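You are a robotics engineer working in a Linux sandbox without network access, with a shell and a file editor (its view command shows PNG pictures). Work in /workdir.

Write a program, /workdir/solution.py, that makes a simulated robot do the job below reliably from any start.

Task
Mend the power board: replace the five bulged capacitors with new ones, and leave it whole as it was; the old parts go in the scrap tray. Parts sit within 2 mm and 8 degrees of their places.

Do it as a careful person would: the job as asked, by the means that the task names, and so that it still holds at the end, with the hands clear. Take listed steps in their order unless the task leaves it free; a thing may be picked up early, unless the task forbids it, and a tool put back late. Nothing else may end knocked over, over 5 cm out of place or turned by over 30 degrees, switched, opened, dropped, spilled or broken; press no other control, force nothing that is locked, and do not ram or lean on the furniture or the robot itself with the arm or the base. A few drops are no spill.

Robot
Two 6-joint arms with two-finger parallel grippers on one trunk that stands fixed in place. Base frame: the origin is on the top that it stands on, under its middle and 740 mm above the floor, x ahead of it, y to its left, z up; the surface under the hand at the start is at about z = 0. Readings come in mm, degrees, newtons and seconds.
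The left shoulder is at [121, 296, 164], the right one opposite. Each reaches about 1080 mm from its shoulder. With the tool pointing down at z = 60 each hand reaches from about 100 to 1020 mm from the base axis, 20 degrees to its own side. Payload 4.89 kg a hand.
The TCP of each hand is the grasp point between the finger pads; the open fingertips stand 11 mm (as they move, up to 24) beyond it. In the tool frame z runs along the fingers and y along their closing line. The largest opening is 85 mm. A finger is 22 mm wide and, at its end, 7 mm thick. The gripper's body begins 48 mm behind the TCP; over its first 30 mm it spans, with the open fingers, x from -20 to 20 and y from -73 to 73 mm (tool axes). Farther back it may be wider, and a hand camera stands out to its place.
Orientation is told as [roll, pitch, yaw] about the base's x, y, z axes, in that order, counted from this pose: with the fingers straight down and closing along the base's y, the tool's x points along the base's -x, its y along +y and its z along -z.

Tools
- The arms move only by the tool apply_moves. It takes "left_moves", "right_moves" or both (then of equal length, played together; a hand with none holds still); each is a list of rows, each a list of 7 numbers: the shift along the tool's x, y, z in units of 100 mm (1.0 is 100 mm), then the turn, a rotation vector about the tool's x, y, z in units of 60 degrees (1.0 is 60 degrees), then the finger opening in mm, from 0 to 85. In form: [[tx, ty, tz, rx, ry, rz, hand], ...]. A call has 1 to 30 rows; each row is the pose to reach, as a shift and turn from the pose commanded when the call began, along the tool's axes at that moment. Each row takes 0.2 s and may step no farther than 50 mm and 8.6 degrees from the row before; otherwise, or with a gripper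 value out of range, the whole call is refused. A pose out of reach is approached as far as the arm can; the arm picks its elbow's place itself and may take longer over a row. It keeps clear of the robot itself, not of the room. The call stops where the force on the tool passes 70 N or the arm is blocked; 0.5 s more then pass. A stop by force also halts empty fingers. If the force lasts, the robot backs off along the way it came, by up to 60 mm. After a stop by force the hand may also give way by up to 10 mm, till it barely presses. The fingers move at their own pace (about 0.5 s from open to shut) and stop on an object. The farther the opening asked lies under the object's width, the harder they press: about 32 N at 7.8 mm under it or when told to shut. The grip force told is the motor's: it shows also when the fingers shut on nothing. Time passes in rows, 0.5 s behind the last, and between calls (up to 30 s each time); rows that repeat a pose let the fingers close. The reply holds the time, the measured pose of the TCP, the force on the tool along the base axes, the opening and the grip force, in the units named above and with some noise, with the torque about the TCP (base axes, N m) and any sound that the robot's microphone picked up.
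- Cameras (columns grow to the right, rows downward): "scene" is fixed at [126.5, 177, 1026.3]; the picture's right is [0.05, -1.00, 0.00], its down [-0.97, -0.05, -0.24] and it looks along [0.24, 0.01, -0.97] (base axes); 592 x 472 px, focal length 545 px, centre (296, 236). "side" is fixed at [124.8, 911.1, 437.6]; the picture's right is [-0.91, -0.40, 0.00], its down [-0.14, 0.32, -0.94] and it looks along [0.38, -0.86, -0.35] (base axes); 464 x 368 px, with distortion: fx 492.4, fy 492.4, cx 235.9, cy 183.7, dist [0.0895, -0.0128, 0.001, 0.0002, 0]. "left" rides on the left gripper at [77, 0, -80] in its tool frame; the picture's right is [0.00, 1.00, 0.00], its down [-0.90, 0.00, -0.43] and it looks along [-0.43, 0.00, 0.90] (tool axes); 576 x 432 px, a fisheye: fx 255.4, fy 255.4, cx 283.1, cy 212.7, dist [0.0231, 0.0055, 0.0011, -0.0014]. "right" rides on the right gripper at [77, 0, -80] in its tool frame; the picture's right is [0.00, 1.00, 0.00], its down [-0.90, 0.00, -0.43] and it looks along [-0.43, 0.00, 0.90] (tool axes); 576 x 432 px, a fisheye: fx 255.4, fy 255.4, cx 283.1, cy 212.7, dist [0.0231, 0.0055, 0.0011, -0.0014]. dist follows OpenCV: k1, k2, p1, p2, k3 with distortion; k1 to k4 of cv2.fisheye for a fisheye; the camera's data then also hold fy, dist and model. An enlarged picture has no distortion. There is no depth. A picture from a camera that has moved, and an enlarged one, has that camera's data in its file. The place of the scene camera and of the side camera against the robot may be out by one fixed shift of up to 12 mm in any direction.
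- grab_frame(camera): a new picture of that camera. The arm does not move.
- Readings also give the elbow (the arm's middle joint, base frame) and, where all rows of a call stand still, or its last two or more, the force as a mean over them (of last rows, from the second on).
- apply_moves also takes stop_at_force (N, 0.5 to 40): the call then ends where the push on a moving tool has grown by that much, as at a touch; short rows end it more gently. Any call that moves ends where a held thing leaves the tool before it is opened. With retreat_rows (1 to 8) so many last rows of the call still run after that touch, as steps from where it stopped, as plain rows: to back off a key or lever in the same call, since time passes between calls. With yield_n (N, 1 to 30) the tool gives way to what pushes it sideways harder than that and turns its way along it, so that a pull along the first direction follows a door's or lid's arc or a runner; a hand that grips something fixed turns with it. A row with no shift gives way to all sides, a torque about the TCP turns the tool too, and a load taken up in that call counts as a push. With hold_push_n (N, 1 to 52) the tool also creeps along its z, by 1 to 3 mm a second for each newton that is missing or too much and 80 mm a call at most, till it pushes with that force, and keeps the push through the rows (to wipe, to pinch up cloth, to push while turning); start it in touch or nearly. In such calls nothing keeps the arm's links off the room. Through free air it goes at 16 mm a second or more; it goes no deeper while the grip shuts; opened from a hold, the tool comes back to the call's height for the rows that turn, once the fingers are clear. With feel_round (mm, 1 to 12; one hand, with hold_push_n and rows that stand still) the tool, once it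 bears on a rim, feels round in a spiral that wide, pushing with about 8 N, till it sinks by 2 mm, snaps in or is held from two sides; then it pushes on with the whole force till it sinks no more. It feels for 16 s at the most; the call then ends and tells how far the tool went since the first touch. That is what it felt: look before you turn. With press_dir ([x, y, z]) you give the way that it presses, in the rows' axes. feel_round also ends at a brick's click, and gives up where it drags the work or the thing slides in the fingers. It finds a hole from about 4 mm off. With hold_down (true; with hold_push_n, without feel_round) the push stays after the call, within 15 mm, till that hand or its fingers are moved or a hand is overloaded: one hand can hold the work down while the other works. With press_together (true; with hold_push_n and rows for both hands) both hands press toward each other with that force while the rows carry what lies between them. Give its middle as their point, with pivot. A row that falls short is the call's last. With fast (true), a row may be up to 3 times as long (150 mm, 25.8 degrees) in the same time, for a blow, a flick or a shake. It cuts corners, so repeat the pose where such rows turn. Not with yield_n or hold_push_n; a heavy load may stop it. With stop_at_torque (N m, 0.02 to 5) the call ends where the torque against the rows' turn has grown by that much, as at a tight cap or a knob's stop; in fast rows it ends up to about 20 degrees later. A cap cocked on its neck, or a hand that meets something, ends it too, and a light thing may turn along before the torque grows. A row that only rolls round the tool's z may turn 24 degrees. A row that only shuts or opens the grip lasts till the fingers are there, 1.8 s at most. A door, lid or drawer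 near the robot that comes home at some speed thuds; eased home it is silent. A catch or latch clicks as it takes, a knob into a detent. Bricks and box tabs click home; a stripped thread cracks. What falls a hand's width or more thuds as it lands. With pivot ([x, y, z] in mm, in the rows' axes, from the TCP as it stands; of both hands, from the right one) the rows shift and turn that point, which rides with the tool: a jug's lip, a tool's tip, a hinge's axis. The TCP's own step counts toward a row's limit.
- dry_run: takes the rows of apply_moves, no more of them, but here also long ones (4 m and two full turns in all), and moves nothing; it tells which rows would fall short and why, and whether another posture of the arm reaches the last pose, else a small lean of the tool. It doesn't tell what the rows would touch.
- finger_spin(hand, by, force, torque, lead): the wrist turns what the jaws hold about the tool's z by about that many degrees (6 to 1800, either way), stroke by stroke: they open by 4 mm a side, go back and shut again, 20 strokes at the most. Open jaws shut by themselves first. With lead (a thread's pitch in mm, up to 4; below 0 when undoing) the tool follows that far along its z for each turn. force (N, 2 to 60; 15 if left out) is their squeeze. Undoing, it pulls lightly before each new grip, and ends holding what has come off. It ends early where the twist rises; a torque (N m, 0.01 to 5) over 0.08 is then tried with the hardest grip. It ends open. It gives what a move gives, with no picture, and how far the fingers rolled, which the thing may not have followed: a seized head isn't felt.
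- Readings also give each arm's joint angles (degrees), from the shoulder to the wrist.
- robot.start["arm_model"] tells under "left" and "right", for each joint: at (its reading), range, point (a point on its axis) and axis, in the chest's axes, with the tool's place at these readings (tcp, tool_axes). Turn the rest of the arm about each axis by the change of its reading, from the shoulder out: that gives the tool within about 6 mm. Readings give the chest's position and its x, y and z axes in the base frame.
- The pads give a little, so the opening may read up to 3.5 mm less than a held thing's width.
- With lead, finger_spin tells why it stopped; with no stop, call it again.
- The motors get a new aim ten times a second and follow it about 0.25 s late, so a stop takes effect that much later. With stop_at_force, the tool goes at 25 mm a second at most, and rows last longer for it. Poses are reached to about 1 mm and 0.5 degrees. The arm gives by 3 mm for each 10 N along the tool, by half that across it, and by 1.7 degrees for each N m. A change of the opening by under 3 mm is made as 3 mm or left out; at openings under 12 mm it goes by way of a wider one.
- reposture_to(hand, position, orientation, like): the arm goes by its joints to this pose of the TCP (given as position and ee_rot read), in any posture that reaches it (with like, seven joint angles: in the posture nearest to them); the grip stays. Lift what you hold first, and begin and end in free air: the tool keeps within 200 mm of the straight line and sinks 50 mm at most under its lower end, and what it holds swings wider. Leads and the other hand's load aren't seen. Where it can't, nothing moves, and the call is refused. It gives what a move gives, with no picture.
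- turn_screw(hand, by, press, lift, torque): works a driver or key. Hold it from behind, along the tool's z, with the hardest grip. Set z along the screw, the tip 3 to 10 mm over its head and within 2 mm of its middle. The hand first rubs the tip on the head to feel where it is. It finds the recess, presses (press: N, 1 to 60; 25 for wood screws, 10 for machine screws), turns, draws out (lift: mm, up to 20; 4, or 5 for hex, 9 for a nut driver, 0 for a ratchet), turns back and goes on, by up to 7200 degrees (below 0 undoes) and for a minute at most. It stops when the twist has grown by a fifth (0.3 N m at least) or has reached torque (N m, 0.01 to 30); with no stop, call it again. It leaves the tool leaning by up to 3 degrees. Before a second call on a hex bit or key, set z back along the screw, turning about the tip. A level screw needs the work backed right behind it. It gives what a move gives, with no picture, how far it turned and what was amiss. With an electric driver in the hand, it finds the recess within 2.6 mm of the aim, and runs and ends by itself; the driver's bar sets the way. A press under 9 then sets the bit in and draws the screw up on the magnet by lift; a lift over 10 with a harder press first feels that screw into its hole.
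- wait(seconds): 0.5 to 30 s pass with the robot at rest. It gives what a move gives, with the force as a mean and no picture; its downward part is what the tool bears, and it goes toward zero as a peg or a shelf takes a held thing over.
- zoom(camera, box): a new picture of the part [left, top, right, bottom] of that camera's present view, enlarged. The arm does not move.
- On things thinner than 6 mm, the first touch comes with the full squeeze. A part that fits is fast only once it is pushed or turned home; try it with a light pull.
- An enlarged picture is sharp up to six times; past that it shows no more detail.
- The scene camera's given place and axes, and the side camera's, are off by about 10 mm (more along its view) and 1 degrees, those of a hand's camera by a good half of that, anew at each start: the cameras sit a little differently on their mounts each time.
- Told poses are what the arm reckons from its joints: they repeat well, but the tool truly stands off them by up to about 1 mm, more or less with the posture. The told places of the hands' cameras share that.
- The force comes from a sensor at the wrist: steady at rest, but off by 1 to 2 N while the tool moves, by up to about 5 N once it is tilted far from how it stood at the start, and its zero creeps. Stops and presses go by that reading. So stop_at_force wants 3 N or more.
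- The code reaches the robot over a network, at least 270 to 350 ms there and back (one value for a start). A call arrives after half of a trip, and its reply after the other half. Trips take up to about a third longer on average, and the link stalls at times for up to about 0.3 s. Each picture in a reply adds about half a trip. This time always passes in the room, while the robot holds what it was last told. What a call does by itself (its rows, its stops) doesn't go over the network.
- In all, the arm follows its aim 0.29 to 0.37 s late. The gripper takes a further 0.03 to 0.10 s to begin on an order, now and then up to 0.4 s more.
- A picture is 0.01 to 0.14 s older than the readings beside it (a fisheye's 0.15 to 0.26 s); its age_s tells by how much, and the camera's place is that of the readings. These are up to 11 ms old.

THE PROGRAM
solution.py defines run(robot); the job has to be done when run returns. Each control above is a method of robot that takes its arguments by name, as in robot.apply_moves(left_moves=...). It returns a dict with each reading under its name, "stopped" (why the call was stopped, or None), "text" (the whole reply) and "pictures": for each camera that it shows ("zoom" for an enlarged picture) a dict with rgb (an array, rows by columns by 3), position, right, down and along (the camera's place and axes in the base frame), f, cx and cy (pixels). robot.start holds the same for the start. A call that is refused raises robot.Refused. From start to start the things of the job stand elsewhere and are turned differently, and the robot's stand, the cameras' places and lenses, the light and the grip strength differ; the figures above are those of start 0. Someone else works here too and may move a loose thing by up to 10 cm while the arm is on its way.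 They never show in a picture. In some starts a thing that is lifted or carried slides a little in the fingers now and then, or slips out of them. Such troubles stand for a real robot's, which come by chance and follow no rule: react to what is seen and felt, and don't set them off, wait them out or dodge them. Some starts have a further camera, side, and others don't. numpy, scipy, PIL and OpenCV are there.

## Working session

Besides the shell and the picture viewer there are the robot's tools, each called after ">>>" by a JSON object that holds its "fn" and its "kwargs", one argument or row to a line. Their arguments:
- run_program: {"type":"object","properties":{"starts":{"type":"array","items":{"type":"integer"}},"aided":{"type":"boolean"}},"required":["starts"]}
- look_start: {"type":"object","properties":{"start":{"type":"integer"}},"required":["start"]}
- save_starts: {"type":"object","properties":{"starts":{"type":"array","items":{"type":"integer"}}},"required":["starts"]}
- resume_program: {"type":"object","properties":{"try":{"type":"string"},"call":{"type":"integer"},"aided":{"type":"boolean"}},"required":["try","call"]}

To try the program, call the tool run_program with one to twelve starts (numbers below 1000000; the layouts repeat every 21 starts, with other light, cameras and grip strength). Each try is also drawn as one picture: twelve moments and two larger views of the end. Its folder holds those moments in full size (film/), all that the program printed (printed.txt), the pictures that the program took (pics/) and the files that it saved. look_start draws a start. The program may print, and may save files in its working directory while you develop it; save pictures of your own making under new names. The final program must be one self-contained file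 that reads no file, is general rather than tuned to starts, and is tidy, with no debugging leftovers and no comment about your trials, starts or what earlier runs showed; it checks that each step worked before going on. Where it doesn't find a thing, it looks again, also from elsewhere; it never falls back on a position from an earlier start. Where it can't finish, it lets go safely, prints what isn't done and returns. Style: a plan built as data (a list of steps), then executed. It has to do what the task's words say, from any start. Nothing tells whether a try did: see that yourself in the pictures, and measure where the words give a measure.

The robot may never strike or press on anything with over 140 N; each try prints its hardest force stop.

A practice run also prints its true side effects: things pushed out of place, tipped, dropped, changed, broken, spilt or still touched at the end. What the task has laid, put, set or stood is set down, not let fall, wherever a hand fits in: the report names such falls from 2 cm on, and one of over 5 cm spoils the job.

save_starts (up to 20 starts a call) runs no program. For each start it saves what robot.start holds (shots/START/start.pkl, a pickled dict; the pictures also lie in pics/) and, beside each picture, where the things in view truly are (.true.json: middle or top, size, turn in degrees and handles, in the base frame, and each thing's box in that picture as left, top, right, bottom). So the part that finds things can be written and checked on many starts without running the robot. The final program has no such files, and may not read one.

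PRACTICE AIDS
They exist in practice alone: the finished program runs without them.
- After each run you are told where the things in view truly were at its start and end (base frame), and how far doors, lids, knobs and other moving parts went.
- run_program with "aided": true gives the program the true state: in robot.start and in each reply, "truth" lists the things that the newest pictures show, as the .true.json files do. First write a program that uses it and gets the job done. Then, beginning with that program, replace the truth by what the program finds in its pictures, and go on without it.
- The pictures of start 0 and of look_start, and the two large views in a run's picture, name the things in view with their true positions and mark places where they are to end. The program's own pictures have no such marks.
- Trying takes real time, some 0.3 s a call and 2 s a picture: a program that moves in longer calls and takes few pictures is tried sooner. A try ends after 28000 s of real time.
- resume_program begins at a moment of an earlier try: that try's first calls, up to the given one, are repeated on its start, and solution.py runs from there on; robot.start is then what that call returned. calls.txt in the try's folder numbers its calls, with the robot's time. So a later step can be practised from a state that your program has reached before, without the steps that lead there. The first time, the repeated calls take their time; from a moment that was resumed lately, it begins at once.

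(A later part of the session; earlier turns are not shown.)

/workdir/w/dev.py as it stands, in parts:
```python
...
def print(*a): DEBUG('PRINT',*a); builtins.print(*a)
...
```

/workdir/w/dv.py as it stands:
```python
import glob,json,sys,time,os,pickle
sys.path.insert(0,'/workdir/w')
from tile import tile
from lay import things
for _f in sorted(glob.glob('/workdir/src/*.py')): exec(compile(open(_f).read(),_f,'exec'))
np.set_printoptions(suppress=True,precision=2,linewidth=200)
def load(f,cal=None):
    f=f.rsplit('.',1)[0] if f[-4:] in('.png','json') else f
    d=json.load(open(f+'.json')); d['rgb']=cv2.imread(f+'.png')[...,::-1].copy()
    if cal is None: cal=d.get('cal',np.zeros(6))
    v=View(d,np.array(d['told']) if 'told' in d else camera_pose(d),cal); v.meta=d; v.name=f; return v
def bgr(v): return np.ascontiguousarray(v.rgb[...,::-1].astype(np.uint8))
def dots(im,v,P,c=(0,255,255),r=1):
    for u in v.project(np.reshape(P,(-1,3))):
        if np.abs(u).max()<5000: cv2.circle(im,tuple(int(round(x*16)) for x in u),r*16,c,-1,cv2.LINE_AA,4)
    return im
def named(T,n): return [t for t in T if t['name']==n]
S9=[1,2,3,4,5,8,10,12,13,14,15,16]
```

```bash
cd /workdir && cat src/g_job.py | tail -n +261
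```

```text
        DEBUG("tray", untwist(inv(self.board) @ self.tray), covered.sum() * 4)
        spots = np.vstack([patch(-36, 36, -60, 60, TRAY_FLOOR, 12), patch(-12, 12, -36, 36, TRAY_FLOOR + 20, 12)])
        places, off_flat = self.lying_poses(carry(self.tray, spots), (1, 0.7, 0.35))
        off_middle = place_of(places) - carry(self.tray, (0, 0, TRAY_FLOOR))      # the corners are filled first
        self.set_down(places, off_flat / 2 - norm(off_middle[:, :2], axis=1) / 4 + 2.5 * off_middle[:, 2], 12)

    def lay_aside(self):
        """Lays the held part down where the hand can lean over its top to take it again."""
        arm = self.arm
        spots = np.vstack([patch(-290, -150, -110, 110, MAT_TOP, 20), patch(-240, 60, -200, -170, 0, 30)])
        places, off_flat = self.lying_poses(carry(self.mat, spots), (1,))
        level = turn(UP, 180 + bearing(places[:, :3, 2]))
        again = pose(place_of(places)) @ level @ turn(Y, LEAN_TOWARD) @ FROM_ABOVE @ pose(-22 * UP)
        cost = off_flat + 2 * shortfall(arm.body_room(again, arm.grip_width + 12, self.solids()), 12)
        cost += shortfall(arm.joints(raised(again, self.HOVER))[:, 2], 45)
        cost = np.where(arm.reaches(again) & arm.reaches(raised(again, self.HOVER)), cost, 90)
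        cost += sum(6 * (norm(place_of(places) - spot, axis=1) < 30) for spot in self.used_spots)
        part = self.set_down(places, cost, 30)
        self.used_spots.append(part.centre)
        return part

    def stand_on_holder(self):
        holders, scores = map(np.array, zip(*self.holders))
        index, yaw = combinations(range(len(holders)), range(0, 360, 15)).astype(int)
        places = holders[index] @ pose((HOLDER_TOP + self.arm.held.size.length / 2) * UP) @ turn(UP, yaw)
        return self.set_down(places, 60 * (1 - scores[index]), 25, HOLDER_SEARCH)

    def put_down(self):
        """Frees the hand: an old part goes in the tray, a new one on a holder if the grip allows."""
        held = self.arm.held
        if held.old:
            return self.lay_in_tray()
        lean = np.degrees(np.arctan2(held.axis[0], -held.axis[2]))
        can_stand = abs(held.axis[1]) < 0.3 and LEAN_TOWARD - 5 < lean < LEAN_AWAY + 7
        self.loose.append(self.confirm(self.stand_on_holder() if can_stand else self.lay_aside()))

    def take_out(self, socket):
        """Pulls the old part out of the socket and lays it in the tray."""
        arm = self.arm
        if socket not in self.is_old:
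            return self.lay_in_tray() if arm.held else self.gather_old_parts()
        self.take([(self.seat(socket, True), 0)])
        del self.is_old[socket]
        if not self.draw_up(35):
            self.is_old[socket] = True
            self.let_go()
            raise Trouble("the old part does not come out")
        self.lift(12)
        self.lay_in_tray()

    def gather_old_parts(self):
        """Looks for all the old parts that are out, and brings those that are not in the tray there."""
        if self.arm.held:
            self.put_down()
        self.loose = [part for part in self.loose if not part.old]
        self.find_loose(True)
        lost = self.missing(True) > 0
        self.loose = [part for part in self.loose if not (part.old and self.in_tray(part))]
        while strays := [(part, 0) for part in self.loose if part.old]:
            self.take(strays)
            self.lift()
            self.lay_in_tray()
        if lost:
            print("Not every old part could be made out in the tray, but none lies elsewhere.")

    def find_new_parts(self):
        self.find_loose(False)

    def take_new_part(self, size):
        """Takes a new part of this size, or first one that lies on the board or in its way."""
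        self.find_new_parts()
        right = [part for part in self.loose if not part.old and part.size == size]
        if not right:
            raise Trouble(f"no {size.name} new part is in sight")
        blocking = [part for part in self.loose if part not in right and part.tilt > 10
                    and any(norm(part.centre - other.centre) < 50 for other in right)]
        self.take([(part, 0) for part in right] + [(part, 20) for part in blocking]
                  + [(part, -100) for part in self.loose if self.on_board(part)])
        if not self.draw_up(11):
            self.work_loose()
        self.lift(18)

    def fit(self, socket):
        """Brings a new part into the grip from above, by way of a holder, and presses it into the socket."""
        for _ in range(8):
            if socket in self.is_old:
                return self.check_seat(socket)
            if not self.arm.held:
                self.take_new_part(socket.size)
            held = self.arm.held
            if not held.old and held.size == socket.size and held.tilt > 168 and between(held.at[:3, 0], X) < 32:
                self.press_in(socket)
            else:
                self.put_down()
        raise Trouble("the part does not come to stand")

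    @staticmethod
    def sight_socket(seat, view, reach, covers=()):
        """The part as it is to sit, moved to where the picture shows the footprint of its socket."""
        foot, half = seat.at @ pose(-UP * seat.size.length / 2), seat.size.radius + 6
        middle, fit = match(view, foot, footprint(seat.size), (half, half), reach, covers)
        DEBUG("socket", middle - place_of(foot), fit)
        if not 0.6 < fit <= 1:
            raise Trouble("the socket is not where it was, or not empty")
        return seat.moved(pose(middle - place_of(foot)))

    def line_up(self, seat, height, shift=(0, 0)):
        """Brings the held part in line with its seat, this high over it."""
        arm = self.arm
        hover = seat.at @ pose((*shift, height)) @ inv(arm.held.at)
        if arm.play(arm.line(arm.aim, hover, 5) + 2 * [hover], stop_at_force=6):
            raise Obstructed("something lies beside the socket")
        DEBUG("hover", shift, untwist(inv(seat.at) @ arm.at @ arm.held.at))

    def measure_stripe(self):
        """Finds how the part and its stripe sit in the fingers. Returns the picture and what covers the board in it."""
        arm, view = self.arm, self.measure_held()
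        part = arm.held.moved(arm.at)
        if not (view and shows_stripe(part, view)):
            raise Trouble("the part and its stripe cannot be made out in the fingers")
        return view, (part.hull(2.5), carry(arm.at, finger_balls(arm.grip_width)[:, :3] * (1.2, 1.1, 1)))

    def press_in(self, socket):
        """Lines the part up with its footprint, pushes the pins into their holes and then presses on the lid."""
        arm, seat, self.snapped = self.arm, self.seat(socket), False
        self.travel(self.way_to(raised(seat.at @ inv(arm.held.at), 2 * socket.size.radius + 42)))
        seat = self.sight_socket(seat, arm.snap(seat.centre - UP * socket.size.length / 2, socket.size.radius + 18), 6)
        self.measure_stripe()
        self.line_up(seat, PIN_LENGTH + 7)
        for shift in SOCKET_SEARCH:
            view, covers = self.measure_stripe()
            seat = self.sight_socket(seat, view, 3, covers)
            self.line_up(seat, PIN_LENGTH + 2, shift)
            if self.push(seat.at @ inv(arm.held.at), 25) < PINS_ENTERED or self.snapped:
                break
            self.lift(13)
        else:
            raise Trouble("the pins did not find their holes")
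        part = self.let_go()
        if not self.snapped:
            self.confirm(part)
        self.push_home(seat.centre + UP * socket.size.length / 2)
        self.is_old[socket] = False

    def push(self, goal, force):
        """Pushes down with this force, and listens for the snap. Returns how far the hand stays above the goal."""
        arm = self.arm
        arm.play([arm.aim] * 20, hold_push_n=force, press_dir=(-arm.aim[2, :3]).tolist())
        self.snapped = (self.snapped or "snap" in arm.heard) and "pop" not in arm.heard
        DEBUG("press", force, untwist(inv(goal) @ arm.at), arm.heard, arm.read("force"))
        return (arm.at - goal)[2, 3]

    def push_home(self, lid):
        """Presses on the part's lid with the shut fingers."""
        arm = self.arm
        touching = pose(lid + UP * fingertip(0), arm.aim[:3, :3])
        arm.play(arm.line(arm.aim, raised(touching, 12), 15))
        arm.set_fingers(0)
        arm.play([raised(touching, 4)] * 2)
        proud = self.push(touching, 30)
        self.lift()
        arm.set_fingers(40)
        if proud > (1.8 if self.snapped else 0.8):
            raise Trouble("the part did not snap in")

    def check_seat(self, socket):
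        """Looks whether the new part sits in the socket; if not, it counts as loose again."""
        seat = self.seat(socket)
        view = self.look(seat.centre, 42, 170, bearing(seat.at[:3, 0]), 15)
        seen = follow(seat, view, pose(seat.centre), (2, 2, 0.4, 1.5, 1.5, 4))
        off = untwist(inv(seat.at) @ seen.at)
        DEBUG("seat", socket.name, seen, off, shows_stripe(seen, view))
        if seen.score < 0.6 or norm(off[:3]) > 4 or norm(off[3:]) > 10:
            del self.is_old[socket]
            raise Trouble("the new part does not sit in its socket")

    def withdraw(self):
        self.travel(self.way_to(pose(self.hub + 250 * UP, TOOL_DOWN)))

    def survey_again(self):
        """Frees the hand, forgets where things stand and looks at everything anew."""
        if self.arm.held:
            with suppress(Trouble):
                self.put_down()
            self.lift()
        self.find_board()
        self.find_holders()
        if self.arm.held:
            self.put_down()
        self.loose = []
        self.find_new_parts()

    def attempt(self, name, step, *arguments):
        """Runs a step till it works, and tells whether it did. An obstruction or two failures call for a new survey."""
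        doubt = 0
        for failures in range(TRIES):
            try:
                if failures and self.arm.aim[2, 3] < 90:
                    self.lift()
                if doubt >= 2 and self.holders:
                    doubt = 0
                    self.survey_again()
                DEBUG("STEP", name)
                step(self, *arguments)
                return True
            except (Trouble, self.robot.Refused) as trouble:
                print(f"{name}: {trouble}")
                doubt += 2 if isinstance(trouble, Obstructed) else 1
        return False

    def give_up(self):
        if self.arm.held:
            self.put_down()
        self.withdraw()


TRIES = 9
PLAN = [
    ("make room", Job.make_room),
    ("find the board", Job.find_board),
    ("find the tray", Job.find_tray),
    ("find the holders", Job.find_holders),
    ("find the new parts", Job.find_new_parts),
    *[(f"put the old {socket.name} in the tray", Job.take_out, socket) for socket in reversed(SOCKETS)],
    ("count the old parts in the tray", Job.gather_old_parts),
    *[(f"fit a new {socket.name}", Job.fit, socket) for socket in SOCKETS],
    *[(f"check the new {socket.name} once more", Job.fit, socket) for socket in SOCKETS[:-1]],
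    ("withdraw", Job.withdraw),
]


def run(robot):
    job = Job(robot)
    for done, step in enumerate(PLAN):
        if not job.attempt(*step):
            job.attempt("let go", Job.give_up)
            print("Not done:", "; ".join(name for name, *_ in PLAN[done:]))
            return
    print("All five capacitors are replaced.")
```

```bash
cd /workdir && ls runs/033_start120 runs/033_start120/pics | head -30; wc -l runs/033_start120/calls.txt; sed -n 1,5p runs/033_start120/calls.txt | cut -c1-400; cat w/dev.py; cat w/sum.sh; cat w/show.py; cat w/ed.py
```

```text
runs/033_start120:
calls.txt
film
film.png
pics
printed.txt
solution.py

runs/033_start120/pics:
000_left.json
000_left.png
000_right.json
000_right.png
000_scene.json
000_scene.png
000_side.json
000_side.png
007_right.json
007_right.png
011_right.json
011_right.png
015_zoom.json
015_zoom.png
018_zoom.json
018_zoom.png
022_zoom.json
022_zoom.png
026_zoom.json
026_zoom.png
030_right.json
845 runs/033_start120/calls.txt
1 1.5 s apply_moves
2 2.9 s apply_moves
3 8.8 s apply_moves
4 9.4 s dry_run
5 11.4 s apply_moves


# ======== development only
import json, time as _time, builtins
np.set_printoptions(suppress=True, precision=2, linewidth=220)
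_N=[0]; _J=[None]; _C=[0]; _LOGF=[None]; _OUT=[]
def _fmt(a):
    if isinstance(a,Part): return f"<{a.colour} {a.size.name} {a.centre.round(1)} tilt {a.tilt:.1f} hd {bearing(a.axis):.0f} sc {a.score:.2f}>"
    if isinstance(a,(float,np.floating)): return f"{a:.2f}"
    if isinstance(a,list) and a and isinstance(a[0],Part): return ' '.join(map(_fmt,a))
    return str(a).replace('\n','')
def DEBUG(*a):
    if _LOGF[0] is None: _LOGF[0]=open('log.txt','w')
    t=_J[0].arm.reply.get('clock',0) if _J[0] else 0
    builtins.print(f"[{t:5.0f} c{_C[0]} p{_N[0]-1}]",*map(_fmt,a),file=_LOGF[0],flush=True)
def print(*a): DEBUG('PRINT',*a); builtins.print(*a)
_snap=Arm.snap
def _snap2(self,target=None,radius=None):
    import sys
    v=_snap(self,target,radius); pic=v.picture; f=sys._getframe(1); name=f.f_code.co_name
    if name=='look': name=f.f_back.f_code.co_name
    d={k:(x.tolist() if isinstance(x,np.ndarray) else x) for k,x in pic.items() if k!='rgb'}
    d.update(told=v.told,tool=self.at,cal=self.mount_error,target=target,board=_J[0].board,held=self.held and [self.held.size.name,self.held.old,self.held.at],truth=_T[0])
    p=f.f_locals.get('part') or (self.held and self.held.moved(self.at))
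    if isinstance(p,Part): d['part']=[p.size.name,p.old,p.at]
    n=f'd{_N[0]:03d}_{name.strip("<>")}'; _N[0]+=1
    json.dump(d,open(n+'.json','w'),default=lambda o:o.tolist()); cv2.imwrite(n+'.png',pic['rgb'][...,::-1]); return v
Arm.snap=_snap2
_T=[None]
class _Rob:
    def __init__(s,r): s.r=r; s.start=r.start; s.Refused=r.Refused
    def __getattr__(s,n):
        def f(**k):
            _C[0]+=1; out=getattr(s.r,n)(**k)
            if out.get('pictures') and 'truth' in out: _T[0]=out['truth']
            if out.get('stopped'): DEBUG('  stopped:',out['stopped'].split(': ',1)[-1][:70])
            for l in out['text'].splitlines():
                if 'heard' in l or 'leant' in l or (n=='dry_run' and 'short' in l): DEBUG('  ',l[:200])
            return out
        return f
_ji=Job.__init__
def _ji2(self,robot): _ji(self,robot); _J[0]=self
Job.__init__=_ji2
_fp=find_parts
def find_parts(*a):
    LOG.clear(); r=_fp(*a); DEBUG('found',r,[l[1][0] for l in LOG]); return r
_adj=adjust
def adjust(*a):
    r=_adj(*a); DEBUG('adjust',untwist(r[0]),r[1],[len(sight_marks(v,r[0],1)) for v in a[0]]); return r
_to=Job.take_out
def _to2(self,socket):
    if socket.name=='C5':
        json.dump(dict(board=self.board,tray=self.tray,leaflet=self.leaflet,mat=self.mat,holders=[h for h,_ in self.holders],loose=[[p.size.name,p.old,p.at] for p in self.loose]),open('bench.json','w'),default=lambda o:o.tolist())
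    return _to(self,socket)
PLAN=[tuple(_to2 if x is _to else x for x in p) for p in PLAN]
_run=run
def run(robot):
    t=_time.process_time()
    try: _run(_Rob(robot))
    finally: print('END clock',_J[0].arm.reply.get('clock'),'cpu',round(_time.process_time()-t),'calls',_C[0],'pics',_N[0])
#!/bin/sh
# short digest of a dev log
for d in "$@"; do echo "== $d"; grep -E "PRINT|leaflet|draw True|found|press |seat |stopped|leant|short|take <new|walls|holders \[" runs/$d/log.txt | grep -v -e "it sank and bears" -e "take <new.*lean 0.00" | sed -e 's/opening//; s/ \+/ /g; s/the force on the tool changed.*/force/' | cut -c1-${W:-170}; done
# usage: show.py RUN COLS SIZE n n n   : tiles pictures with the prior (red) and the refit (yellow)
from dv import *
SZ={'large':LARGE,'small':SMALL}
def get(run,n): return load(glob.glob(f'/workdir/runs/{run}/d{int(n):03d}_*.png')[0])
def prior(v):
    p=v.meta.get('part'); return p and Part(SZ[p[0]],p[1],np.array(p[2]))
if __name__=='__main__':
    run=sys.argv[1]; ims=[]
    for n in sys.argv[4:]:
        if ':' in n: run,n=n.split(':')
        v=get(run,n); im=bgr(v); p=prior(v)
        if p: dots(im,v,carry(p.at,edges(p,v,12)[0]),(0,0,255))
        cv2.putText(im,run[4:]+' '+os.path.basename(v.name),(5,20),0,.7,(0,255,255),2); ims.append(im)
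    tile(ims,'/workdir/w/t.png',int(sys.argv[2]),int(sys.argv[3]))
def sub(f,a,b,n=1):
    p='/workdir/'+(f if '/' in f else 'src/'+f); s=open(p).read()
    assert s.count(a)==n,(f,a[:60],s.count(a)); open(p,'w').write(s.replace(a,b))
def cut(f,a,z,b):
    p='/workdir/'+(f if '/' in f else 'src/'+f); s=open(p).read()
    assert s.count(a)==1,(f,a[:60],s.count(a)); i=s.index(a); j=s.index(z,i) if z else len(s); open(p,'w').write(s[:i]+b+s[j:])
```

```bash
cd /workdir && cat src/d_find.py src/e_parts.py
```

```text
# ---------------------------------------------------------------- finding the board, tray, holders and leaflet

def climb(score, seeds, spread, rounds, keep=20, tries=30):
    """Improves the best of the seed poses by ever smaller random steps. Returns poses and scores, best first."""
    random = np.random.default_rng(0)
    poses = seeds[np.argsort(-score(seeds))[:keep]]
    for k in range(rounds):
        steps = random.normal(size=(len(poses), tries, 6)) * spread * 0.82 ** k
        steps[:, 0] = 0
        tried = poses[:, None] @ twist(steps)
        scores = score(tried.reshape(-1, 4, 4)).reshape(len(poses), tries)
        poses = tried[np.arange(len(poses)), scores.argmax(1)]
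    order = np.argsort(-scores.max(1))
    return poses[order], scores.max(1)[order]


def patch(x0, x1, y0, y1, z, step):
    return grid(x0, x1, y0, y1, z, step).reshape(-1, 3)


def border(size, z, margins, count=6):
    """Points round a rectangle, at these margins outside it."""
    along = np.linspace(-0.85, 0.85, count)
    square = np.array([corner for s in (-1, 1) for a in along for corner in ((s, a), (a, s))])
    return np.array([(*xy, z) for margin in margins for xy in square * (np.array(size) / 2 + margin)])


# How each thing looks: points in its frame, the colour that shows there, and a weight (below 0: it must not).
BOARD_LOOK = ((patch(-55, 105, -60, 60, PCB_TOP, 20), "pcb", 1), (border(BOARD_PLATE, 8, (3, 9)), "mat", 1),
              (border(BOARD_PLATE, 8, (-3, -9)), "ground", -1), (patch(86, 104, 14, 54, 42, 9), "dark", 0.3),
              (patch(-97, -73, -18, 46, 70, 8), "pcb", -0.5), (patch(-101, -75, -52, -44, 29, 8), "green", 0.2))
MAT_LOOK = ((border(MAT, MAT_TOP, (-3, -10, -30), 12), "mat", 1), (border(MAT, MAT_TOP, (3, 10, 30), 12), "mat", -1))
TRAY_LOOK = ((border(TRAY, TRAY_RIM, (-3, -9, -30)), "red", 1), (border(TRAY, TRAY_RIM, (3, 9, 20)), "red", -1))
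HOLDER_LOOK = ((border((HOLDER_SIDE,) * 2, HOLDER_TOP, (-1, -3, -8), 4), "dark", 1),
               (border((HOLDER_SIDE,) * 2, HOLDER_TOP - 3, (2, 5), 4), "dark", -1),
               (patch(-2, 2, -2, 2, HOLDER_TOP - 3, 2), "mat", 0.5))
LEAFLET_FACE = turn(X, LEAFLET_SLOPE) @ pose((0, LEAFLET_LENGTH / 2, 0))
LEAFLET_LOOK = ((carry(LEAFLET_FACE, border((LEAFLET_WIDTH, LEAFLET_LENGTH), 0, (-3, -9, -25), 10)), "white", 1),
                (patch(-205, 205, -12, -2, 0, 10), "ground", 1), (patch(-205, 205, 2, 12, 0, 10), "ground", -1),
                (carry(turn(X, LEAFLET_SLOPE), [(s * x, y, 0) for s in (-1, 1) for x in (213, 220, 230)
                                                for y in (3, 15, 30)]), "ground", 0.5))


def locate(view, look, around, reach, swing=180.0):
    """Poses on the table, within reach and swing of a guess, where the picture shows a thing; best first."""
    def score(poses):
        total = sum(weight * view.sample(carry(poses, points), view.colours[colour]).mean(-1)
                    for points, colour, weight in look)
        return total / sum(max(weight, 0) for *_, weight in look)

    scatter = np.random.default_rng(0).uniform(-1, 1, (int(400 + reach ** 2 / 40), 6))
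    seeds = around @ twist(scatter * (reach, reach, 0, 0, 0, swing))
    step = min(reach / 2, 20)
    return climb(score, seeds, (step, step, 0, 0, 0, min(swing / 2, 14)), 20, keep=12)


def screw(x, y):
    return np.hypot(x, y) < 3.0


def terminal(x, y):
    return np.hypot(np.minimum(abs(x), abs(abs(x) - 9)), y) < 2.4


def plus(x, y):
    return (np.minimum(abs(x), abs(y)) < 0.5) & (np.maximum(abs(x), abs(y)) < 2.7)


def footprint(size):
    """The drawing of an empty socket, with its white mark toward x."""
    def drawing(x, y):
        ring, hole = np.hypot(x, y) - size.radius - 5, np.hypot(abs(x) - PIN_SPAN / 2, y)
        return np.where(hole < 2.25, 0.5 * (hole > 1), (ring < 0) & ((ring > -0.6) | (x > PIN_SPAN / 2)))
    return drawing


# The fine marks of the board: place, drawing (light on dark) and half the drawing's sides.
BOARD_MARKS = ([((x, y, 19.7), screw, (4, 4)) for x in (-108, 108) for y in (-62, 62)]
               + [((-88, -48, 29.1), terminal, (13, 4))]
               + [((s.x, s.y, PCB_TOP) - heading(s.stripe) * (s.size.radius + 8.5), plus, (4, 4)) for s in SOCKETS])


def vertex(before, peak, after):
    return (before - after) / (2 * np.minimum(before - 2 * peak + after, -1e-9))


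def match(view, at, drawing, half, reach, covers=(), step=0.2):
    """Where a drawing lies in the plane of a pose, and how well it fits there; the covers hide some of it."""
    def sheet(margin):
        return grid(-half[0] - margin, half[0] + margin, -half[1] - margin, half[1] + margin, 0, step)

    wanted = blurred(drawing(sheet(0)[..., 0], sheet(0)[..., 1]).astype(np.float32), 1)
    clear = np.ones(view.rgb.shape[:2], np.uint8)
    for cover in covers:
        view.blot(clear, cover)
    fits = cv2.matchTemplate(view.sample(carry(at, sheet(reach))).min(-1), wanted, cv2.TM_CCOEFF_NORMED,
                             mask=view.sample(carry(at, sheet(0)), clear) if covers else None)
    row, column = np.unravel_index(fits.argmax(), fits.shape)
    if not (0 < row < len(fits) - 1 and 0 < column < len(fits) - 1):
        return place_of(at), 0.0
    peak = np.array([column + vertex(*fits[row, column - 1:column + 2]), row + vertex(*fits[row - 1:row + 2, column])])
    return carry(at, (*(peak * step - reach), 0)), fits[row, column]


def sight_marks(view, board, reach):
    """The board's marks that the picture shows, each with its pixel."""
    found = [(place, *match(view, board @ pose(place), drawing, half, reach)) for place, drawing, half in BOARD_MARKS]
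    return [(view, place, view.project(point)) for place, point, fit in found if fit > 0.65]


def adjust(views, rough):
    """The board's pose and the error of the camera's mount that explain where its marks are seen."""
    boards, found = [locate(view, BOARD_LOOK, rough, 30, 6)[0][0] for view in views], np.zeros(12)
    doubt = np.array([50, 50, 1, 0.1, 0.1, 20] + [8, 8, 8, 1, 1, 1])

    def misfit(x):
        at, error = rough @ twist(x[:6]), twist(x[6:])
        pixels = [view.project(carry(at, place), view.told @ error) - pixel for view, place, pixel in sightings]
        return np.concatenate(pixels + [0.4 * x / doubt])

    for reach in (16, 4, 1.6):
        sightings = [s for view, at in zip(views, boards) for s in sight_marks(view, at, reach)]
        found = least_squares(misfit, found, x_scale=doubt, loss="soft_l1", f_scale=0.4).x
        for view in views:
            view.at = view.told @ twist(found[6:])
        boards = [rough @ twist(found[:6])] * len(views)
    if np.sum(norm(misfit(found)[:-12].reshape(-1, 2), axis=1) < 1.5) < 3.5 * len(views):
        raise Trouble("too few of the board's marks are seen")
    return boards[0], found[6:]


# ---------------------------------------------------------------- finding capacitors

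STRIPE_HALF_ANGLE, LID_INSET, CHAMFERS = 24.7, 3.0, ((0.7, 1.15), (1.15, 1.15))
ON_STRIPE = abs(wrap(np.arange(0, 360, 5))) < STRIPE_HALF_ANGLE


def silhouette(size, eye, count):
    """The outline seen from an eye (or each of many) in the part's frame, as points of a unit cylinder.

    It comes in four runs: both sides, the top rim and the bottom rim."""
    facing = bearing(eye)[..., None]
    wide = np.degrees(np.arccos(np.minimum(size.radius / norm(eye[..., :2], axis=-1, keepdims=True), 1)))
    share = np.linspace(-1, 1, 2 * count + 1)[1::2]
    runs = [heading(facing + side * wide) + UP * (0.76 * share[:, None] + 0.12) for side in (-1, 1)]
    for end in (1, -1):
        open_to_view = end * eye[..., 2:] > size.length / 2
        runs.append(heading(facing + np.where(open_to_view, 180 + share * (180 - wide), share * wide)) + end * UP)
    return np.concatenate(runs, -2)


def edges(part, view, count=24):
    """Points on the sleeve's edges that the view should show, the way along each and off it; in the part's frame."""
    radius, half = part.size.radius, part.size.length / 2
    eye = carry(inv(part.at), view.position)
    sides, *rims = np.split(silhouette(part.size, eye, count), (2 * count, 3 * count))
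    sparse = int(np.clip(0.8 * norm(eye) / norm(eye[:2]), 1, 6))      # foreshortened lines get fewer points
    runs = [] if view.of_grip else [(sides[::sparse] * (radius, radius, half), UP, sides[::sparse])]
    for rim, (inward, down) in zip(rims, CHAMFERS):
        corners = rim * (radius, radius, half - down), rim * (radius - inward, radius - inward, half)
        across = np.cross(np.cross(UP, rim), corners[0] - eye)
        outer = abs(dot(across, corners[0])) > abs(dot(across, corners[1]))
        runs.append((np.where(outer[:, None], *corners), np.cross(UP, rim), rim))
    if between(eye - half * UP, UP) < 76:
        ring = heading(np.linspace(0, 360, 2 * count, endpoint=False))
        runs.append((ring * (radius - LID_INSET) + (half - 0.15) * UP, np.cross(UP, ring), -ring))
    for side in heading(np.array([-STRIPE_HALF_ANGLE, STRIPE_HALF_ANGLE])):
        inward = X - side * side[0]
        if between((eye - radius * side)[:2], side[:2]) < 65:
            runs.append((radius * side + sides[:count:sparse] * half * UP, UP, inward))
        if between(eye - half * UP, UP) < 60:
            runs.append((np.linspace(radius - 2.3, radius - 1, 4)[:, None] * side + half * UP, side, inward))
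    points, along, away = np.concatenate([np.broadcast_arrays(*run) for run in runs], 1)
    across = unit(np.cross(along, points - eye))
    return points, along, across * np.where(dot(across, away) < 0, -1, 1)[:, None]


def seek_edges(part, view, reach):
    """For the part's edges: points, directions across, the nearest such edge in the picture, and its strength."""
    points, along, across = edges(part, view)
    offsets = np.arange(-reach - 0.7, reach + 0.75, 0.1)
    lines = [carry(part.at, (points + k * along)[:, None] + offsets[:, None] * across[:, None]) for k in (0, -0.6, 0.6)]
    shades = np.array([view.sample(line, view.shades) for line in lines])
    sleeve = view.sample(lines[0], view.colours[part.colour])
    steps = shades[:, :, 8:-4] - shades[:, :, 4:-8]
    contrast = norm(steps.mean(0), axis=-1)
    inner, offsets = contrast[:, 1:-1], offsets[7:-7]
    even = np.maximum(inner - norm(steps.std(0), axis=-1)[:, 1:-1], 0)
    peaks = ((inner >= contrast[:, :-2]) & (inner >= contrast[:, 2:])) * (1 + 0.8 * (sleeve[:, :-14] - sleeve[:, 14:]))
    best = np.argmax(peaks * np.sqrt(np.minimum(even, 0.6)) * np.exp(-0.7 * (offsets / reach) ** 2), 1)
    rows = np.arange(len(points))
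    shift = offsets[best] + 0.1 * np.clip(vertex(*(contrast[rows, best + k] for k in range(3))), -1, 1)
    seen = carry(part.at, points + shift[:, None] * across)
    strength = np.minimum(peaks * ramp(even, 0.08, 0.12), 1)[rows, best] * view.shows(seen)
    return points, across @ part.at[:3, :3].T, seen, strength


def fit_edges(part, views, reaches, about=None, doubt=(9, 9, 9, 30, 30, 30)):
    """The part moved till its edges lie on those in the pictures, scored by the share of them that do.

    The doubt tells how far it may be off along and about the axes of a pose. Each of several views may also
    be off a little by itself, as the arm is."""
    about = part.at if about is None else about
    firmness = np.power([*doubt] + [0.4 if len(views) > 1 else 0.001] * 3 * len(views), -2.0)
    found = np.zeros(len(firmness))

    def placed(x):
        return about @ twist(x) @ inv(about) @ part.at

    def measure(k, reach):
        poses = pose(found[6:].reshape(-1, 3)[k]) @ placed(found[:6] + 0.01 * np.eye(7, 6))
        points, across, seen, strength = seek_edges(replace(part, at=poses[6]), views[k], reach)
        misses = dot(carry(poses, points) - seen, across)
        slopes = np.hstack([(misses[:6] - misses[6]).T / 0.01, np.kron(np.eye(len(views))[k], across)])
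        return misses[6], slopes, strength

    for reach in reaches:
        misses, slopes, strength = map(np.concatenate, zip(*[measure(k, reach) for k in range(len(views))]))
        step = 0 * found
        for _ in range(4):
            pull = slopes.T * strength / (1 + ((misses + slopes @ step) / (0.3 * reach)) ** 2) / 0.5 ** 2
            step = -np.linalg.solve(pull @ slopes + np.diag(firmness), pull @ misses + firmness * found)
        found = found + step
    shares = [measure(k, 0.4 if len(views) > 1 else 0.2)[2].mean() for k in range(len(views))]
    return replace(part, at=placed(found[:6]), score=np.mean(shares))


def skin(part, views, radius, height, normal):
    """Round each circle on the part: how much of it is in view, looks like sleeve, and looks white."""
    ring = heading(np.arange(0, 360, 5))[:, None]
    points = carry(part.at, ring * np.reshape(radius, (-1, 1)) + UP * np.reshape(height, (-1, 1)))
    normals = (ring * normal[0] + UP * normal[1]) @ part.at[:3, :3].T
    totals = 0
    for view in views:
        facing = np.maximum(dot(normals, unit(view.position - points)) - 0.1, 0) * view.shows(points)
        shades = [view.sample(points, view.colours[colour]) for colour in (part.colour, "white")]
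        totals = totals + np.mean([facing, facing * shades[0], facing * shades[1]], -1)
    return totals / len(views)


def sleeve_skin(part, views):
    radius, half = part.size.radius, part.size.length / 2
    return (skin(part, views, radius, np.linspace(-0.7, 0.85, 9) * half, (1, 0))
            + 0.5 * skin(part, views, radius - np.array([1.2, 2.0]), half, (0, 1)))


def turn_to_stripe(part, views):
    _, sleeve, white = sleeve_skin(part, views)
    return replace(part, at=part.at @ turn(UP, 5 * ndimage.uniform_filter1d(white - sleeve, 9, mode="wrap").argmax()))


def pin_gleam(part, views):
    """How clearly two bright pins stand at the part's foot, whichever way it is rolled."""
    ring = heading(np.arange(0, 360, 6))[:, None] * PIN_SPAN / 2
    pins = carry(part.at, ring - UP * (part.size.length / 2 + np.linspace(0.8, PIN_LENGTH - 0.7, 6))[:, None])
    gleam = 0
    for view in views:
        aside = 1.4 * unit(np.cross(part.axis, pins - view.position))
        middle, *beside = (view.sample(pins + k * aside, view.shades).min(-1) for k in (0, -1, 1))
        gleam = gleam + ramp(middle - np.maximum(*beside), 0.25, 0.3).mean(1)
    return (gleam + np.roll(gleam, len(ring) // 2)).max() / 2 / len(views)


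def rated(part, views):
    """The fitted part, its score (0 to about 1) now also telling how well its colours, lid and pins match."""
    radius, half, sharp = part.size.radius, part.size.length / 2, part.score
    side, sleeve, white = sleeve_skin(part, views)
    coloured = np.where(ON_STRIPE, white, sleeve + 0.4 * white).sum() / (side.sum() + 1e-6)
    _, sleeve_on_lid, _ = skin(part, views, np.linspace(0.2, 0.65, 4) * radius, half, (0, 1)).mean(1)
    foot, sleeve_on_foot, _ = skin(part, views, np.linspace(0.2, 0.65, 4) * radius, -half, (0, -1)).mean(1)
    wrong_end = min(1, 3 * sleeve_on_lid) + min(1, 2 * (foot - sleeve_on_foot))
    DBG[:] = sharp, coloured, sleeve_on_lid, foot - sleeve_on_foot, pin_gleam(part, views)
    return replace(part, score=sharp * np.sqrt(coloured) - 0.25 * wrong_end + 0.2 * min(pin_gleam(part, views), 0.5))
DBG = np.zeros(5)


def refine(part, views):
    """The best fit near a rough pose, with either end as the top."""
    fits = []
    for flip in (0, 180):
        trial = turn_to_stripe(replace(part, at=part.at @ turn(X, flip)), views)
        trial = turn_to_stripe(fit_edges(trial, views, (4, 3, 2, 1.5)), views)
        fits.append(rated(fit_edges(trial, views, (1.5, 1, 0.6)), views))
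    return max(fits, key=lambda fit: fit.score)


def rough_score(poses, size, views, sleeves):
    """A quick, forgiving measure of how well a part at each pose explains the pictures."""
    total, extent = 0, np.array([size.radius, size.radius, size.length / 2])
    for view, sleeve in zip(views, sleeves):
        eye = carry(inv(poses), [view.position])[:, 0]
        outline = silhouette(size, eye, 5)
        without_lid = silhouette(size, np.minimum(eye, (np.inf, np.inf, 0)), 5)
        flank = heading(bearing(eye)[:, None] + np.tile((-50, -25, 0, 25, 50), 4)) + UP * np.repeat(
            (-0.85, -0.3, 0.3, 0.85), 5)[:, None]
        inside = carry(poses, np.concatenate([without_lid * (extent - (1.5, 1.5, 3)), flank * extent], 1))
        within, beyond = carry(poses, outline * (extent - 1.5)), carry(poses, outline * (extent + 1.2))
        contrast = norm(view.sample(within, view.shades) - view.sample(beyond, view.shades), axis=-1)
        total = (total + (view.sample(inside, sleeve) + 0.7 * view.sample(inside, view.colours["white"])).mean(1)
                 + (0.8 * ramp(contrast, 0.25, 0.4) - view.sample(beyond, sleeve)).mean(1))
    return total


def distinct(poses, count):
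    chosen = []
    for at in poses:
        if all(norm(place_of(at - other)) > 4 or abs(at[:3, 2] @ other[:3, 2]) < 0.96 for other in chosen):
            chosen.append(at)
    return chosen[:count]


def shows_stripe(part, view):
    _, sleeve, white = (np.sum(shade[ON_STRIPE]) for shade in sleeve_skin(part, [view]))
    return white > 2 * sleeve + 1


def follow(part, view, about, doubt):
    """A part that has hardly moved, fitted to one more picture."""
    part = fit_edges(part, [view], (3, 2, 1.5), about, np.multiply(doubt, (1, 1, 1, 0.3, 0.3, 0.3)))
    rolled = turn_to_stripe(part, [view])
    return fit_edges(rolled if shows_stripe(rolled, view) else part, [view], (1.5, 1, 0.6, 0.5), about, doubt)


def find_in_grip(part, view, tool):
    """The held part as the picture shows it: as it was gripped, or slid and swivelled between the pads."""
    about = frame(part.centre, part.axis, tool[:3, 1] + 1e-3 * tool[:3, 0])
    unmoved = follow(part, view, about, (0.7, 1, 0.7, 0.3, 1, 4))
    x, z, swivel = combinations(range(-12, 13, 3), range(-12, 13, 2), range(-24, 25, 6))
    poses = about @ pose(np.stack([x, 0 * x, z], -1)) @ turn(Y, swivel) @ inv(about) @ unmoved.at
    likely = rough_score(poses, part.size, [view], [view.colours[part.colour]]) - norm([x, z, swivel / 2], axis=0) / 100
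    fits = [follow(replace(part, at=at), view, about, (3, 0.5, 3, 0.3, 8, 4)) for at in poses[np.argsort(-likely)[:6]]]
    fits.append(follow(unmoved, view, about, (3, 0.5, 3, 0.3, 8, 4)))
    slid = max(fits, key=lambda fit: fit.score)
    DBG[:2] = unmoved.score, slid.score
    return slid if slid.score > unmoved.score + 0.08 else unmoved


def find_parts(views, old, around, reach, known):
    """The capacitors of one kind, other than the known ones, that the views show within reach of a place."""
    parts, random = [], np.random.default_rng(0)
    sleeves = [view.colours["old" if old else "new"].copy() for view in views]
    for part, (view, sleeve) in product(known, zip(views, sleeves)):
        view.blot(sleeve, part.hull())
    space = np.array([patch(-reach, reach, -reach, reach, z, 3) for z in range(10, 46, 3)]) + around * (1, 1, 0)
    untried = 1 - space[..., 2] / 200

    def common(maps):
        return untried * np.min([view.sample(space, blurred(shade, 5 * view.scale(around)))
                                 for view, shade in zip(views, maps)], 0)

    for _ in range(8):
        filled = common(sleeves)
        if filled.max() < 0.22:
            break
        off = norm((space - space.reshape(-1, 3)[filled.argmax()])[..., :2], axis=-1)
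        solid = (off < 24) * common([sleeve + view.colours["white"] for view, sleeve in zip(views, sleeves)]) ** 4
        centres = random.choice(space.reshape(-1, 3), 1800, p=solid.ravel() / solid.sum())
        leanings = np.resize([(1, 1, 1), (1, 1, 0), (1, 1, 1), (1, 1, 0), (1, 1, 20)], centres.shape)
        seeds = frame(centres, random.normal(size=centres.shape) * leanings, (0.3, 0.5, 0.8))
        fits = []
        for size in (LARGE, SMALL):
            poses, _ = climb(lambda T: rough_score(T, size, views, sleeves), seeds, (2, 2, 2, 10, 10, 0), 9, 16, 20)
            fits += [refine(Part(size, old, at), views) for at in distinct(poses, 3)]
        best = max(fits, key=lambda fit: fit.score)
        LOG.append((filled.max(), sorted([(round(float(f.score), 2), f.size.name[0]) for f in fits])[::-1]))
        if best.score > 0.6 and distance([solid for part in parts + known for solid in part.solids()], best.centre) > 7:
            parts.append(best)
            for view, sleeve in zip(views, sleeves):
                view.blot(sleeve, best.hull())
        else:
            untried = untried * (off > 14)
    return parts
LOG = []
```

```bash
cd /workdir && ls runs/033_start120/pics | grep png | tail -150 | head -90 | tr '\n' ' '; echo; sed -n 440,520p runs/033_start120/calls.txt | tr '\n' ';'
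```

```text
382_zoom.png 385_zoom.png 393_zoom.png 398_zoom.png 402_zoom.png 410_zoom.png 411_zoom.png 413_zoom.png 427_zoom.png 431_zoom.png 438_zoom.png 444_zoom.png 447_zoom.png 453_zoom.png 454_zoom.png 456_zoom.png 470_zoom.png 473_zoom.png 480_zoom.png 486_zoom.png 489_zoom.png 496_zoom.png 501_zoom.png 504_zoom.png 511_zoom.png 512_zoom.png 514_zoom.png 527_zoom.png 531_zoom.png 541_right.png 544_right.png 547_right.png 550_zoom.png 553_zoom.png 556_zoom.png 559_right.png 563_right.png 566_right.png 569_right.png 572_right.png 575_zoom.png 578_zoom.png 581_zoom.png 584_zoom.png 587_right.png 588_zoom.png 591_right.png 594_right.png 598_right.png 601_zoom.png 604_zoom.png 607_zoom.png 610_zoom.png 613_zoom.png 616_zoom.png 619_right.png 622_right.png 625_right.png 628_right.png 632_right.png 635_right.png 638_zoom.png 641_zoom.png 644_zoom.png 647_right.png 650_right.png 653_right.png 656_right.png 659_right.png 662_right.png 665_right.png 668_right.png 672_right.png 675_right.png 678_right.png 681_zoom.png 684_zoom.png 687_zoom.png 690_zoom.png 693_right.png 694_zoom.png 697_right.png 700_right.png 703_right.png 706_zoom.png 710_zoom.png 713_zoom.png 716_zoom.png 719_zoom.png 722_zoom.png 
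440 836.1 s apply_moves;441 836.7 s dry_run;442 841.3 s apply_moves;443 841.7 s zoom;444 843.8 s apply_moves;445 846.4 s apply_moves;446 848.0 s apply_moves;447 850.0 s apply_moves;448 850.5 s zoom;449 852.2 s dry_run;450 856.8 s apply_moves;451 857.2 s zoom;452 859.9 s apply_moves;453 861.5 s apply_moves;454 864.5 s apply_moves;455 866.3 s apply_moves;456 870.6 s apply_moves;457 871.0 s zoom;458 871.6 s zoom;459 875.7 s apply_moves;460 876.1 s zoom;461 878.6 s apply_moves;462 883.6 s apply_moves;463 885.6 s apply_moves;464 887.6 s apply_moves;465 888.8 s apply_moves;466 890.4 s apply_moves;467 891.9 s apply_moves;468 897.0 s apply_moves;469 899.0 s apply_moves;470 900.9 s apply_moves;471 901.4 s dry_run;472 903.0 s apply_moves;473 903.5 s zoom;474 904.8 s dry_run;475 909.2 s apply_moves;476 909.5 s zoom;477 912.2 s apply_moves;478 913.8 s apply_moves;479 916.9 s apply_moves;480 918.6 s apply_moves;481 920.5 s dry_run;482 922.7 s apply_moves;483 924.7 s apply_moves;484 925.2 s dry_run;485 928.5 s apply_moves;486 929.0 s grab_frame;487 929.8 s dry_run;488 932.8 s apply_moves;489 933.2 s grab_frame;490 934.0 s dry_run;491 936.6 s apply_moves;492 937.0 s grab_frame;493 937.9 s dry_run;494 940.9 s apply_moves;495 941.2 s zoom;496 942.0 s dry_run;497 944.4 s apply_moves;498 944.8 s zoom;499 945.6 s dry_run;500 948.2 s apply_moves;501 948.6 s zoom;502 949.5 s dry_run;503 952.4 s apply_moves;504 952.8 s grab_frame;505 953.6 s dry_run;506 957.6 s apply_moves;507 958.0 s grab_frame;508 958.8 s dry_run;509 963.2 s apply_moves;510 963.5 s grab_frame;511 964.4 s dry_run;512 967.4 s apply_moves;513 967.9 s grab_frame;514 969.7 s dry_run;515 972.8 s apply_moves;516 973.2 s grab_frame;517 974.4 s dry_run;518 977.5 s apply_moves;519 978.0 s zoom;520 978.7 s dry_run;
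```

```bash
cd /workdir && cat > w/tl.py <<'E'
# usage: tl.py RUN COLS SIZE name name ...
import sys,cv2,numpy as np,glob
run,cols,size=sys.argv[1],int(sys.argv[2]),int(sys.argv[3]); ims=[]
for n in sys.argv[4:]:
    if ':' in n: run,n=n.split(':')
    f=glob.glob(f'/workdir/runs/{run}/pics/{n}*.png')[0]
    im=cv2.imread(f); s=size/max(im.shape[:2]); im=cv2.resize(im,None,fx=s,fy=s,interpolation=cv2.INTER_AREA)
    c=np.zeros((size,size,3),np.uint8); c[:im.shape[0],:im.shape[1]]=im
    cv2.putText(c,run[4:]+' '+n,(4,16),0,.5,(0,255,255),1); ims.append(c)
while len(ims)%cols: ims.append(0*ims[0])
cv2.imwrite('/workdir/w/t.png',np.vstack([np.hstack(ims[i:i+cols]) for i in range(0,len(ims),cols)]))
E
python3 w/tl.py 033_start120 3 480 527 531 541 544 547 550; cat runs/033_start120/pics/531_zoom.json
```

```text
{"position": [232.8, 428.7, 169.4], "right": [0.1248, 0.9922, 0.0031], "down": [0.8629, -0.107, -0.4938], "along": [-0.4896, 0.0642, -0.8696], "f": 1079.3, "cx": 290.7, "cy": 38.3, "age_s": 0.235}
```

View /workdir/w/t.png

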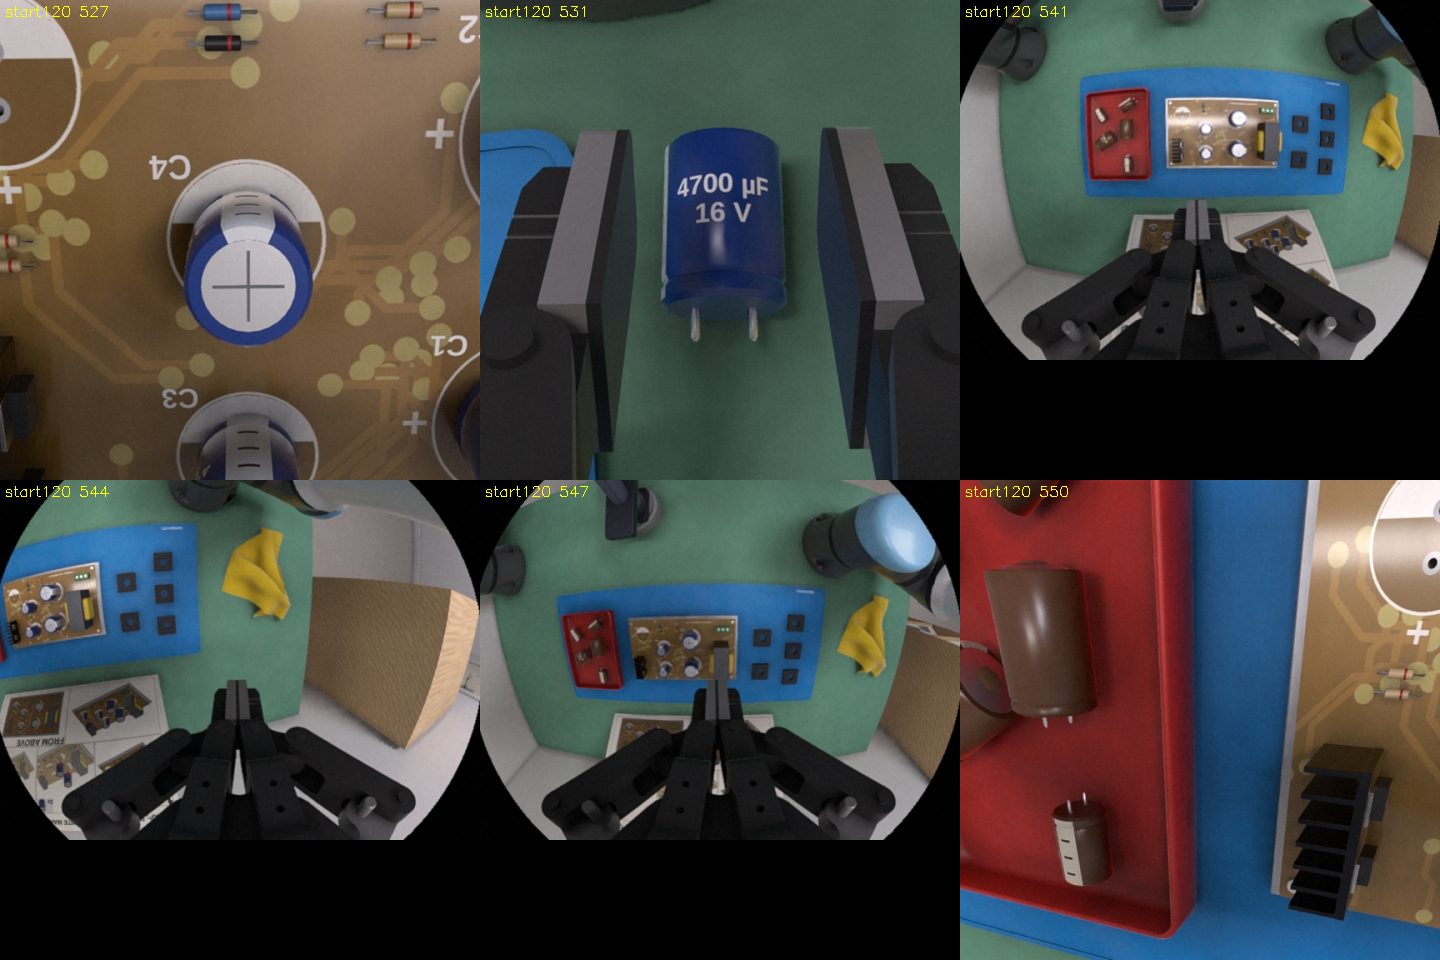

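```bash
cd /workdir && ls runs/033_start123/pics | grep png | head -50 | tr '\n' ' '; echo; sed -n 25,110p runs/033_start123/calls.txt | sed 's/apply_moves/M/; s/dry_run/d/' | tr '\n' ';'; echo; for f in $(ls runs/033_start123/pics/*.json | sed -n 11,32p); do python3 -c "
import json,sys
d=json.load(open('$f')); print('$f'[-15:],d['position'],d['along'])"; done
```

```text
000_left.png 000_right.png 000_scene.png 000_side.png 007_right.png 011_right.png 015_zoom.png 018_zoom.png 022_zoom.png 026_zoom.png 030_right.png 031_zoom.png 035_right.png 038_zoom.png 042_zoom.png 046_zoom.png 053_right.png 057_right.png 061_zoom.png 065_zoom.png 068_zoom.png 072_zoom.png 076_right.png 077_zoom.png 081_right.png 084_zoom.png 088_zoom.png 092_zoom.png 096_zoom.png 099_zoom.png 103_zoom.png 106_zoom.png 109_zoom.png 113_zoom.png 117_right.png 120_zoom.png 123_zoom.png 127_zoom.png 131_zoom.png 139_right.png 142_zoom.png 151_zoom.png 159_right.png 162_zoom.png 170_zoom.png 178_right.png 182_zoom.png 190_zoom.png 197_right.png 201_zoom.png 
25 42.9 s zoom;26 43.8 s d;27 50.6 s M;28 50.9 s grab_frame;29 51.6 s d;30 54.8 s M;31 55.1 s zoom;32 55.8 s d;33 58.0 s M;34 58.4 s zoom;35 59.0 s d;36 62.1 s M;37 62.5 s zoom;38 64.8 s d;39 71.4 s M;40 72.8 s M;41 73.3 s d;42 76.1 s M;43 76.5 s grab_frame;44 78.3 s d;45 80.6 s M;46 80.9 s grab_frame;47 82.0 s d;48 85.8 s M;49 86.1 s zoom;50 86.8 s d;51 90.0 s M;52 90.3 s zoom;53 90.9 s d;54 93.5 s M;55 93.8 s zoom;56 94.4 s d;57 98.2 s M;58 98.5 s zoom;59 100.5 s d;60 105.1 s M;61 105.4 s grab_frame;62 105.9 s zoom;63 106.8 s d;64 113.6 s M;65 113.9 s grab_frame;66 114.5 s d;67 117.8 s M;68 118.1 s zoom;69 118.7 s d;70 121.0 s M;71 121.3 s zoom;72 122.2 s d;73 128.8 s M;74 129.1 s zoom;75 131.0 s d;76 137.6 s M;77 137.9 s zoom;78 138.7 s d;79 142.4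 s M;80 142.8 s zoom;81 143.5 s d;82 146.3 s M;83 146.6 s zoom;84 148.5 s d;85 150.4 s M;86 150.7 s zoom;87 151.3 s d;88 153.9 s M;89 154.2 s zoom;90 154.9 s d;91 157.3 s M;92 157.7 s zoom;93 160.8 s d;94 163.5 s M;95 163.8 s grab_frame;96 164.6 s d;97 167.2 s M;98 167.5 s zoom;99 168.2 s d;100 171.2 s M;101 171.5 s zoom;102 172.2 s d;103 175.0 s M;104 175.3 s zoom;105 178.4 s d;106 182.4 s M;107 182.8 s zoom;108 185.4 s M;109 187.1 s M;110 190.1 s M;
/030_right.json [346.1, 294.7, 324.2] [-0.2915, -0.1819, -0.939]
s/031_zoom.json [346.2, 294.6, 324.2] [-0.2915, -0.1819, -0.9391]
/035_right.json [305.4, 25.7, 445.2] [0.3422, 0.0159, -0.9394]
s/038_zoom.json [289.3, 11.6, 180.2] [-0.1666, -0.5877, -0.7918]
s/042_zoom.json [139.2, -19.9, 180.0] [0.2524, -0.4823, -0.8389]
s/046_zoom.json [236.7, -127.8, 176.6] [-0.0745, 0.1175, -0.9903]
/053_right.json [305.3, 26.6, 444.3] [0.3441, 0.009, -0.9389]
/057_right.json [358.0, 16.4, 422.3] [0.7866, -0.0177, -0.6172]
s/061_zoom.json [347.9, 140.1, 227.0] [0.0126, -0.6423, -0.7663]
s/065_zoom.json [242.7, 29.7, 225.8] [0.6227, -0.0948, -0.7766]
s/068_zoom.json [416.2, 31.3, 243.4] [0.0825, 0.0113, -0.9966]
s/072_zoom.json [352.9, -72.1, 227.0] [-0.0093, 0.6421, -0.7666]
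/076_right.json [346.7, 294.3, 324.7] [-0.2906, -0.1807, -0.9397]
s/077_zoom.json [346.7, 294.2, 324.7] [-0.2906, -0.1806, -0.9397]
/081_right.json [305.0, 26.8, 444.5] [0.3413, 0.0072, -0.9399]
s/084_zoom.json [287.6, 12.6, 180.3] [-0.1551, -0.5908, -0.7918]
s/088_zoom.json [139.7, -20.7, 178.8] [0.2522, -0.4814, -0.8394]
s/092_zoom.json [239.9, -130.2, 175.8] [-0.0859, 0.1292, -0.9879]
s/096_zoom.json [359.7, 174.7, 178.2] [0.4889, 0.3986, -0.776]
s/099_zoom.json [470.9, 267.3, 178.8] [-0.2756, -0.3735, -0.8857]
s/103_zoom.json [331.9, 321.1, 180.1] [0.4715, -0.4177, -0.7767]
s/106_zoom.json [279.4, 313.8, 179.4] [0.4413, -0.3187, -0.8388]
```

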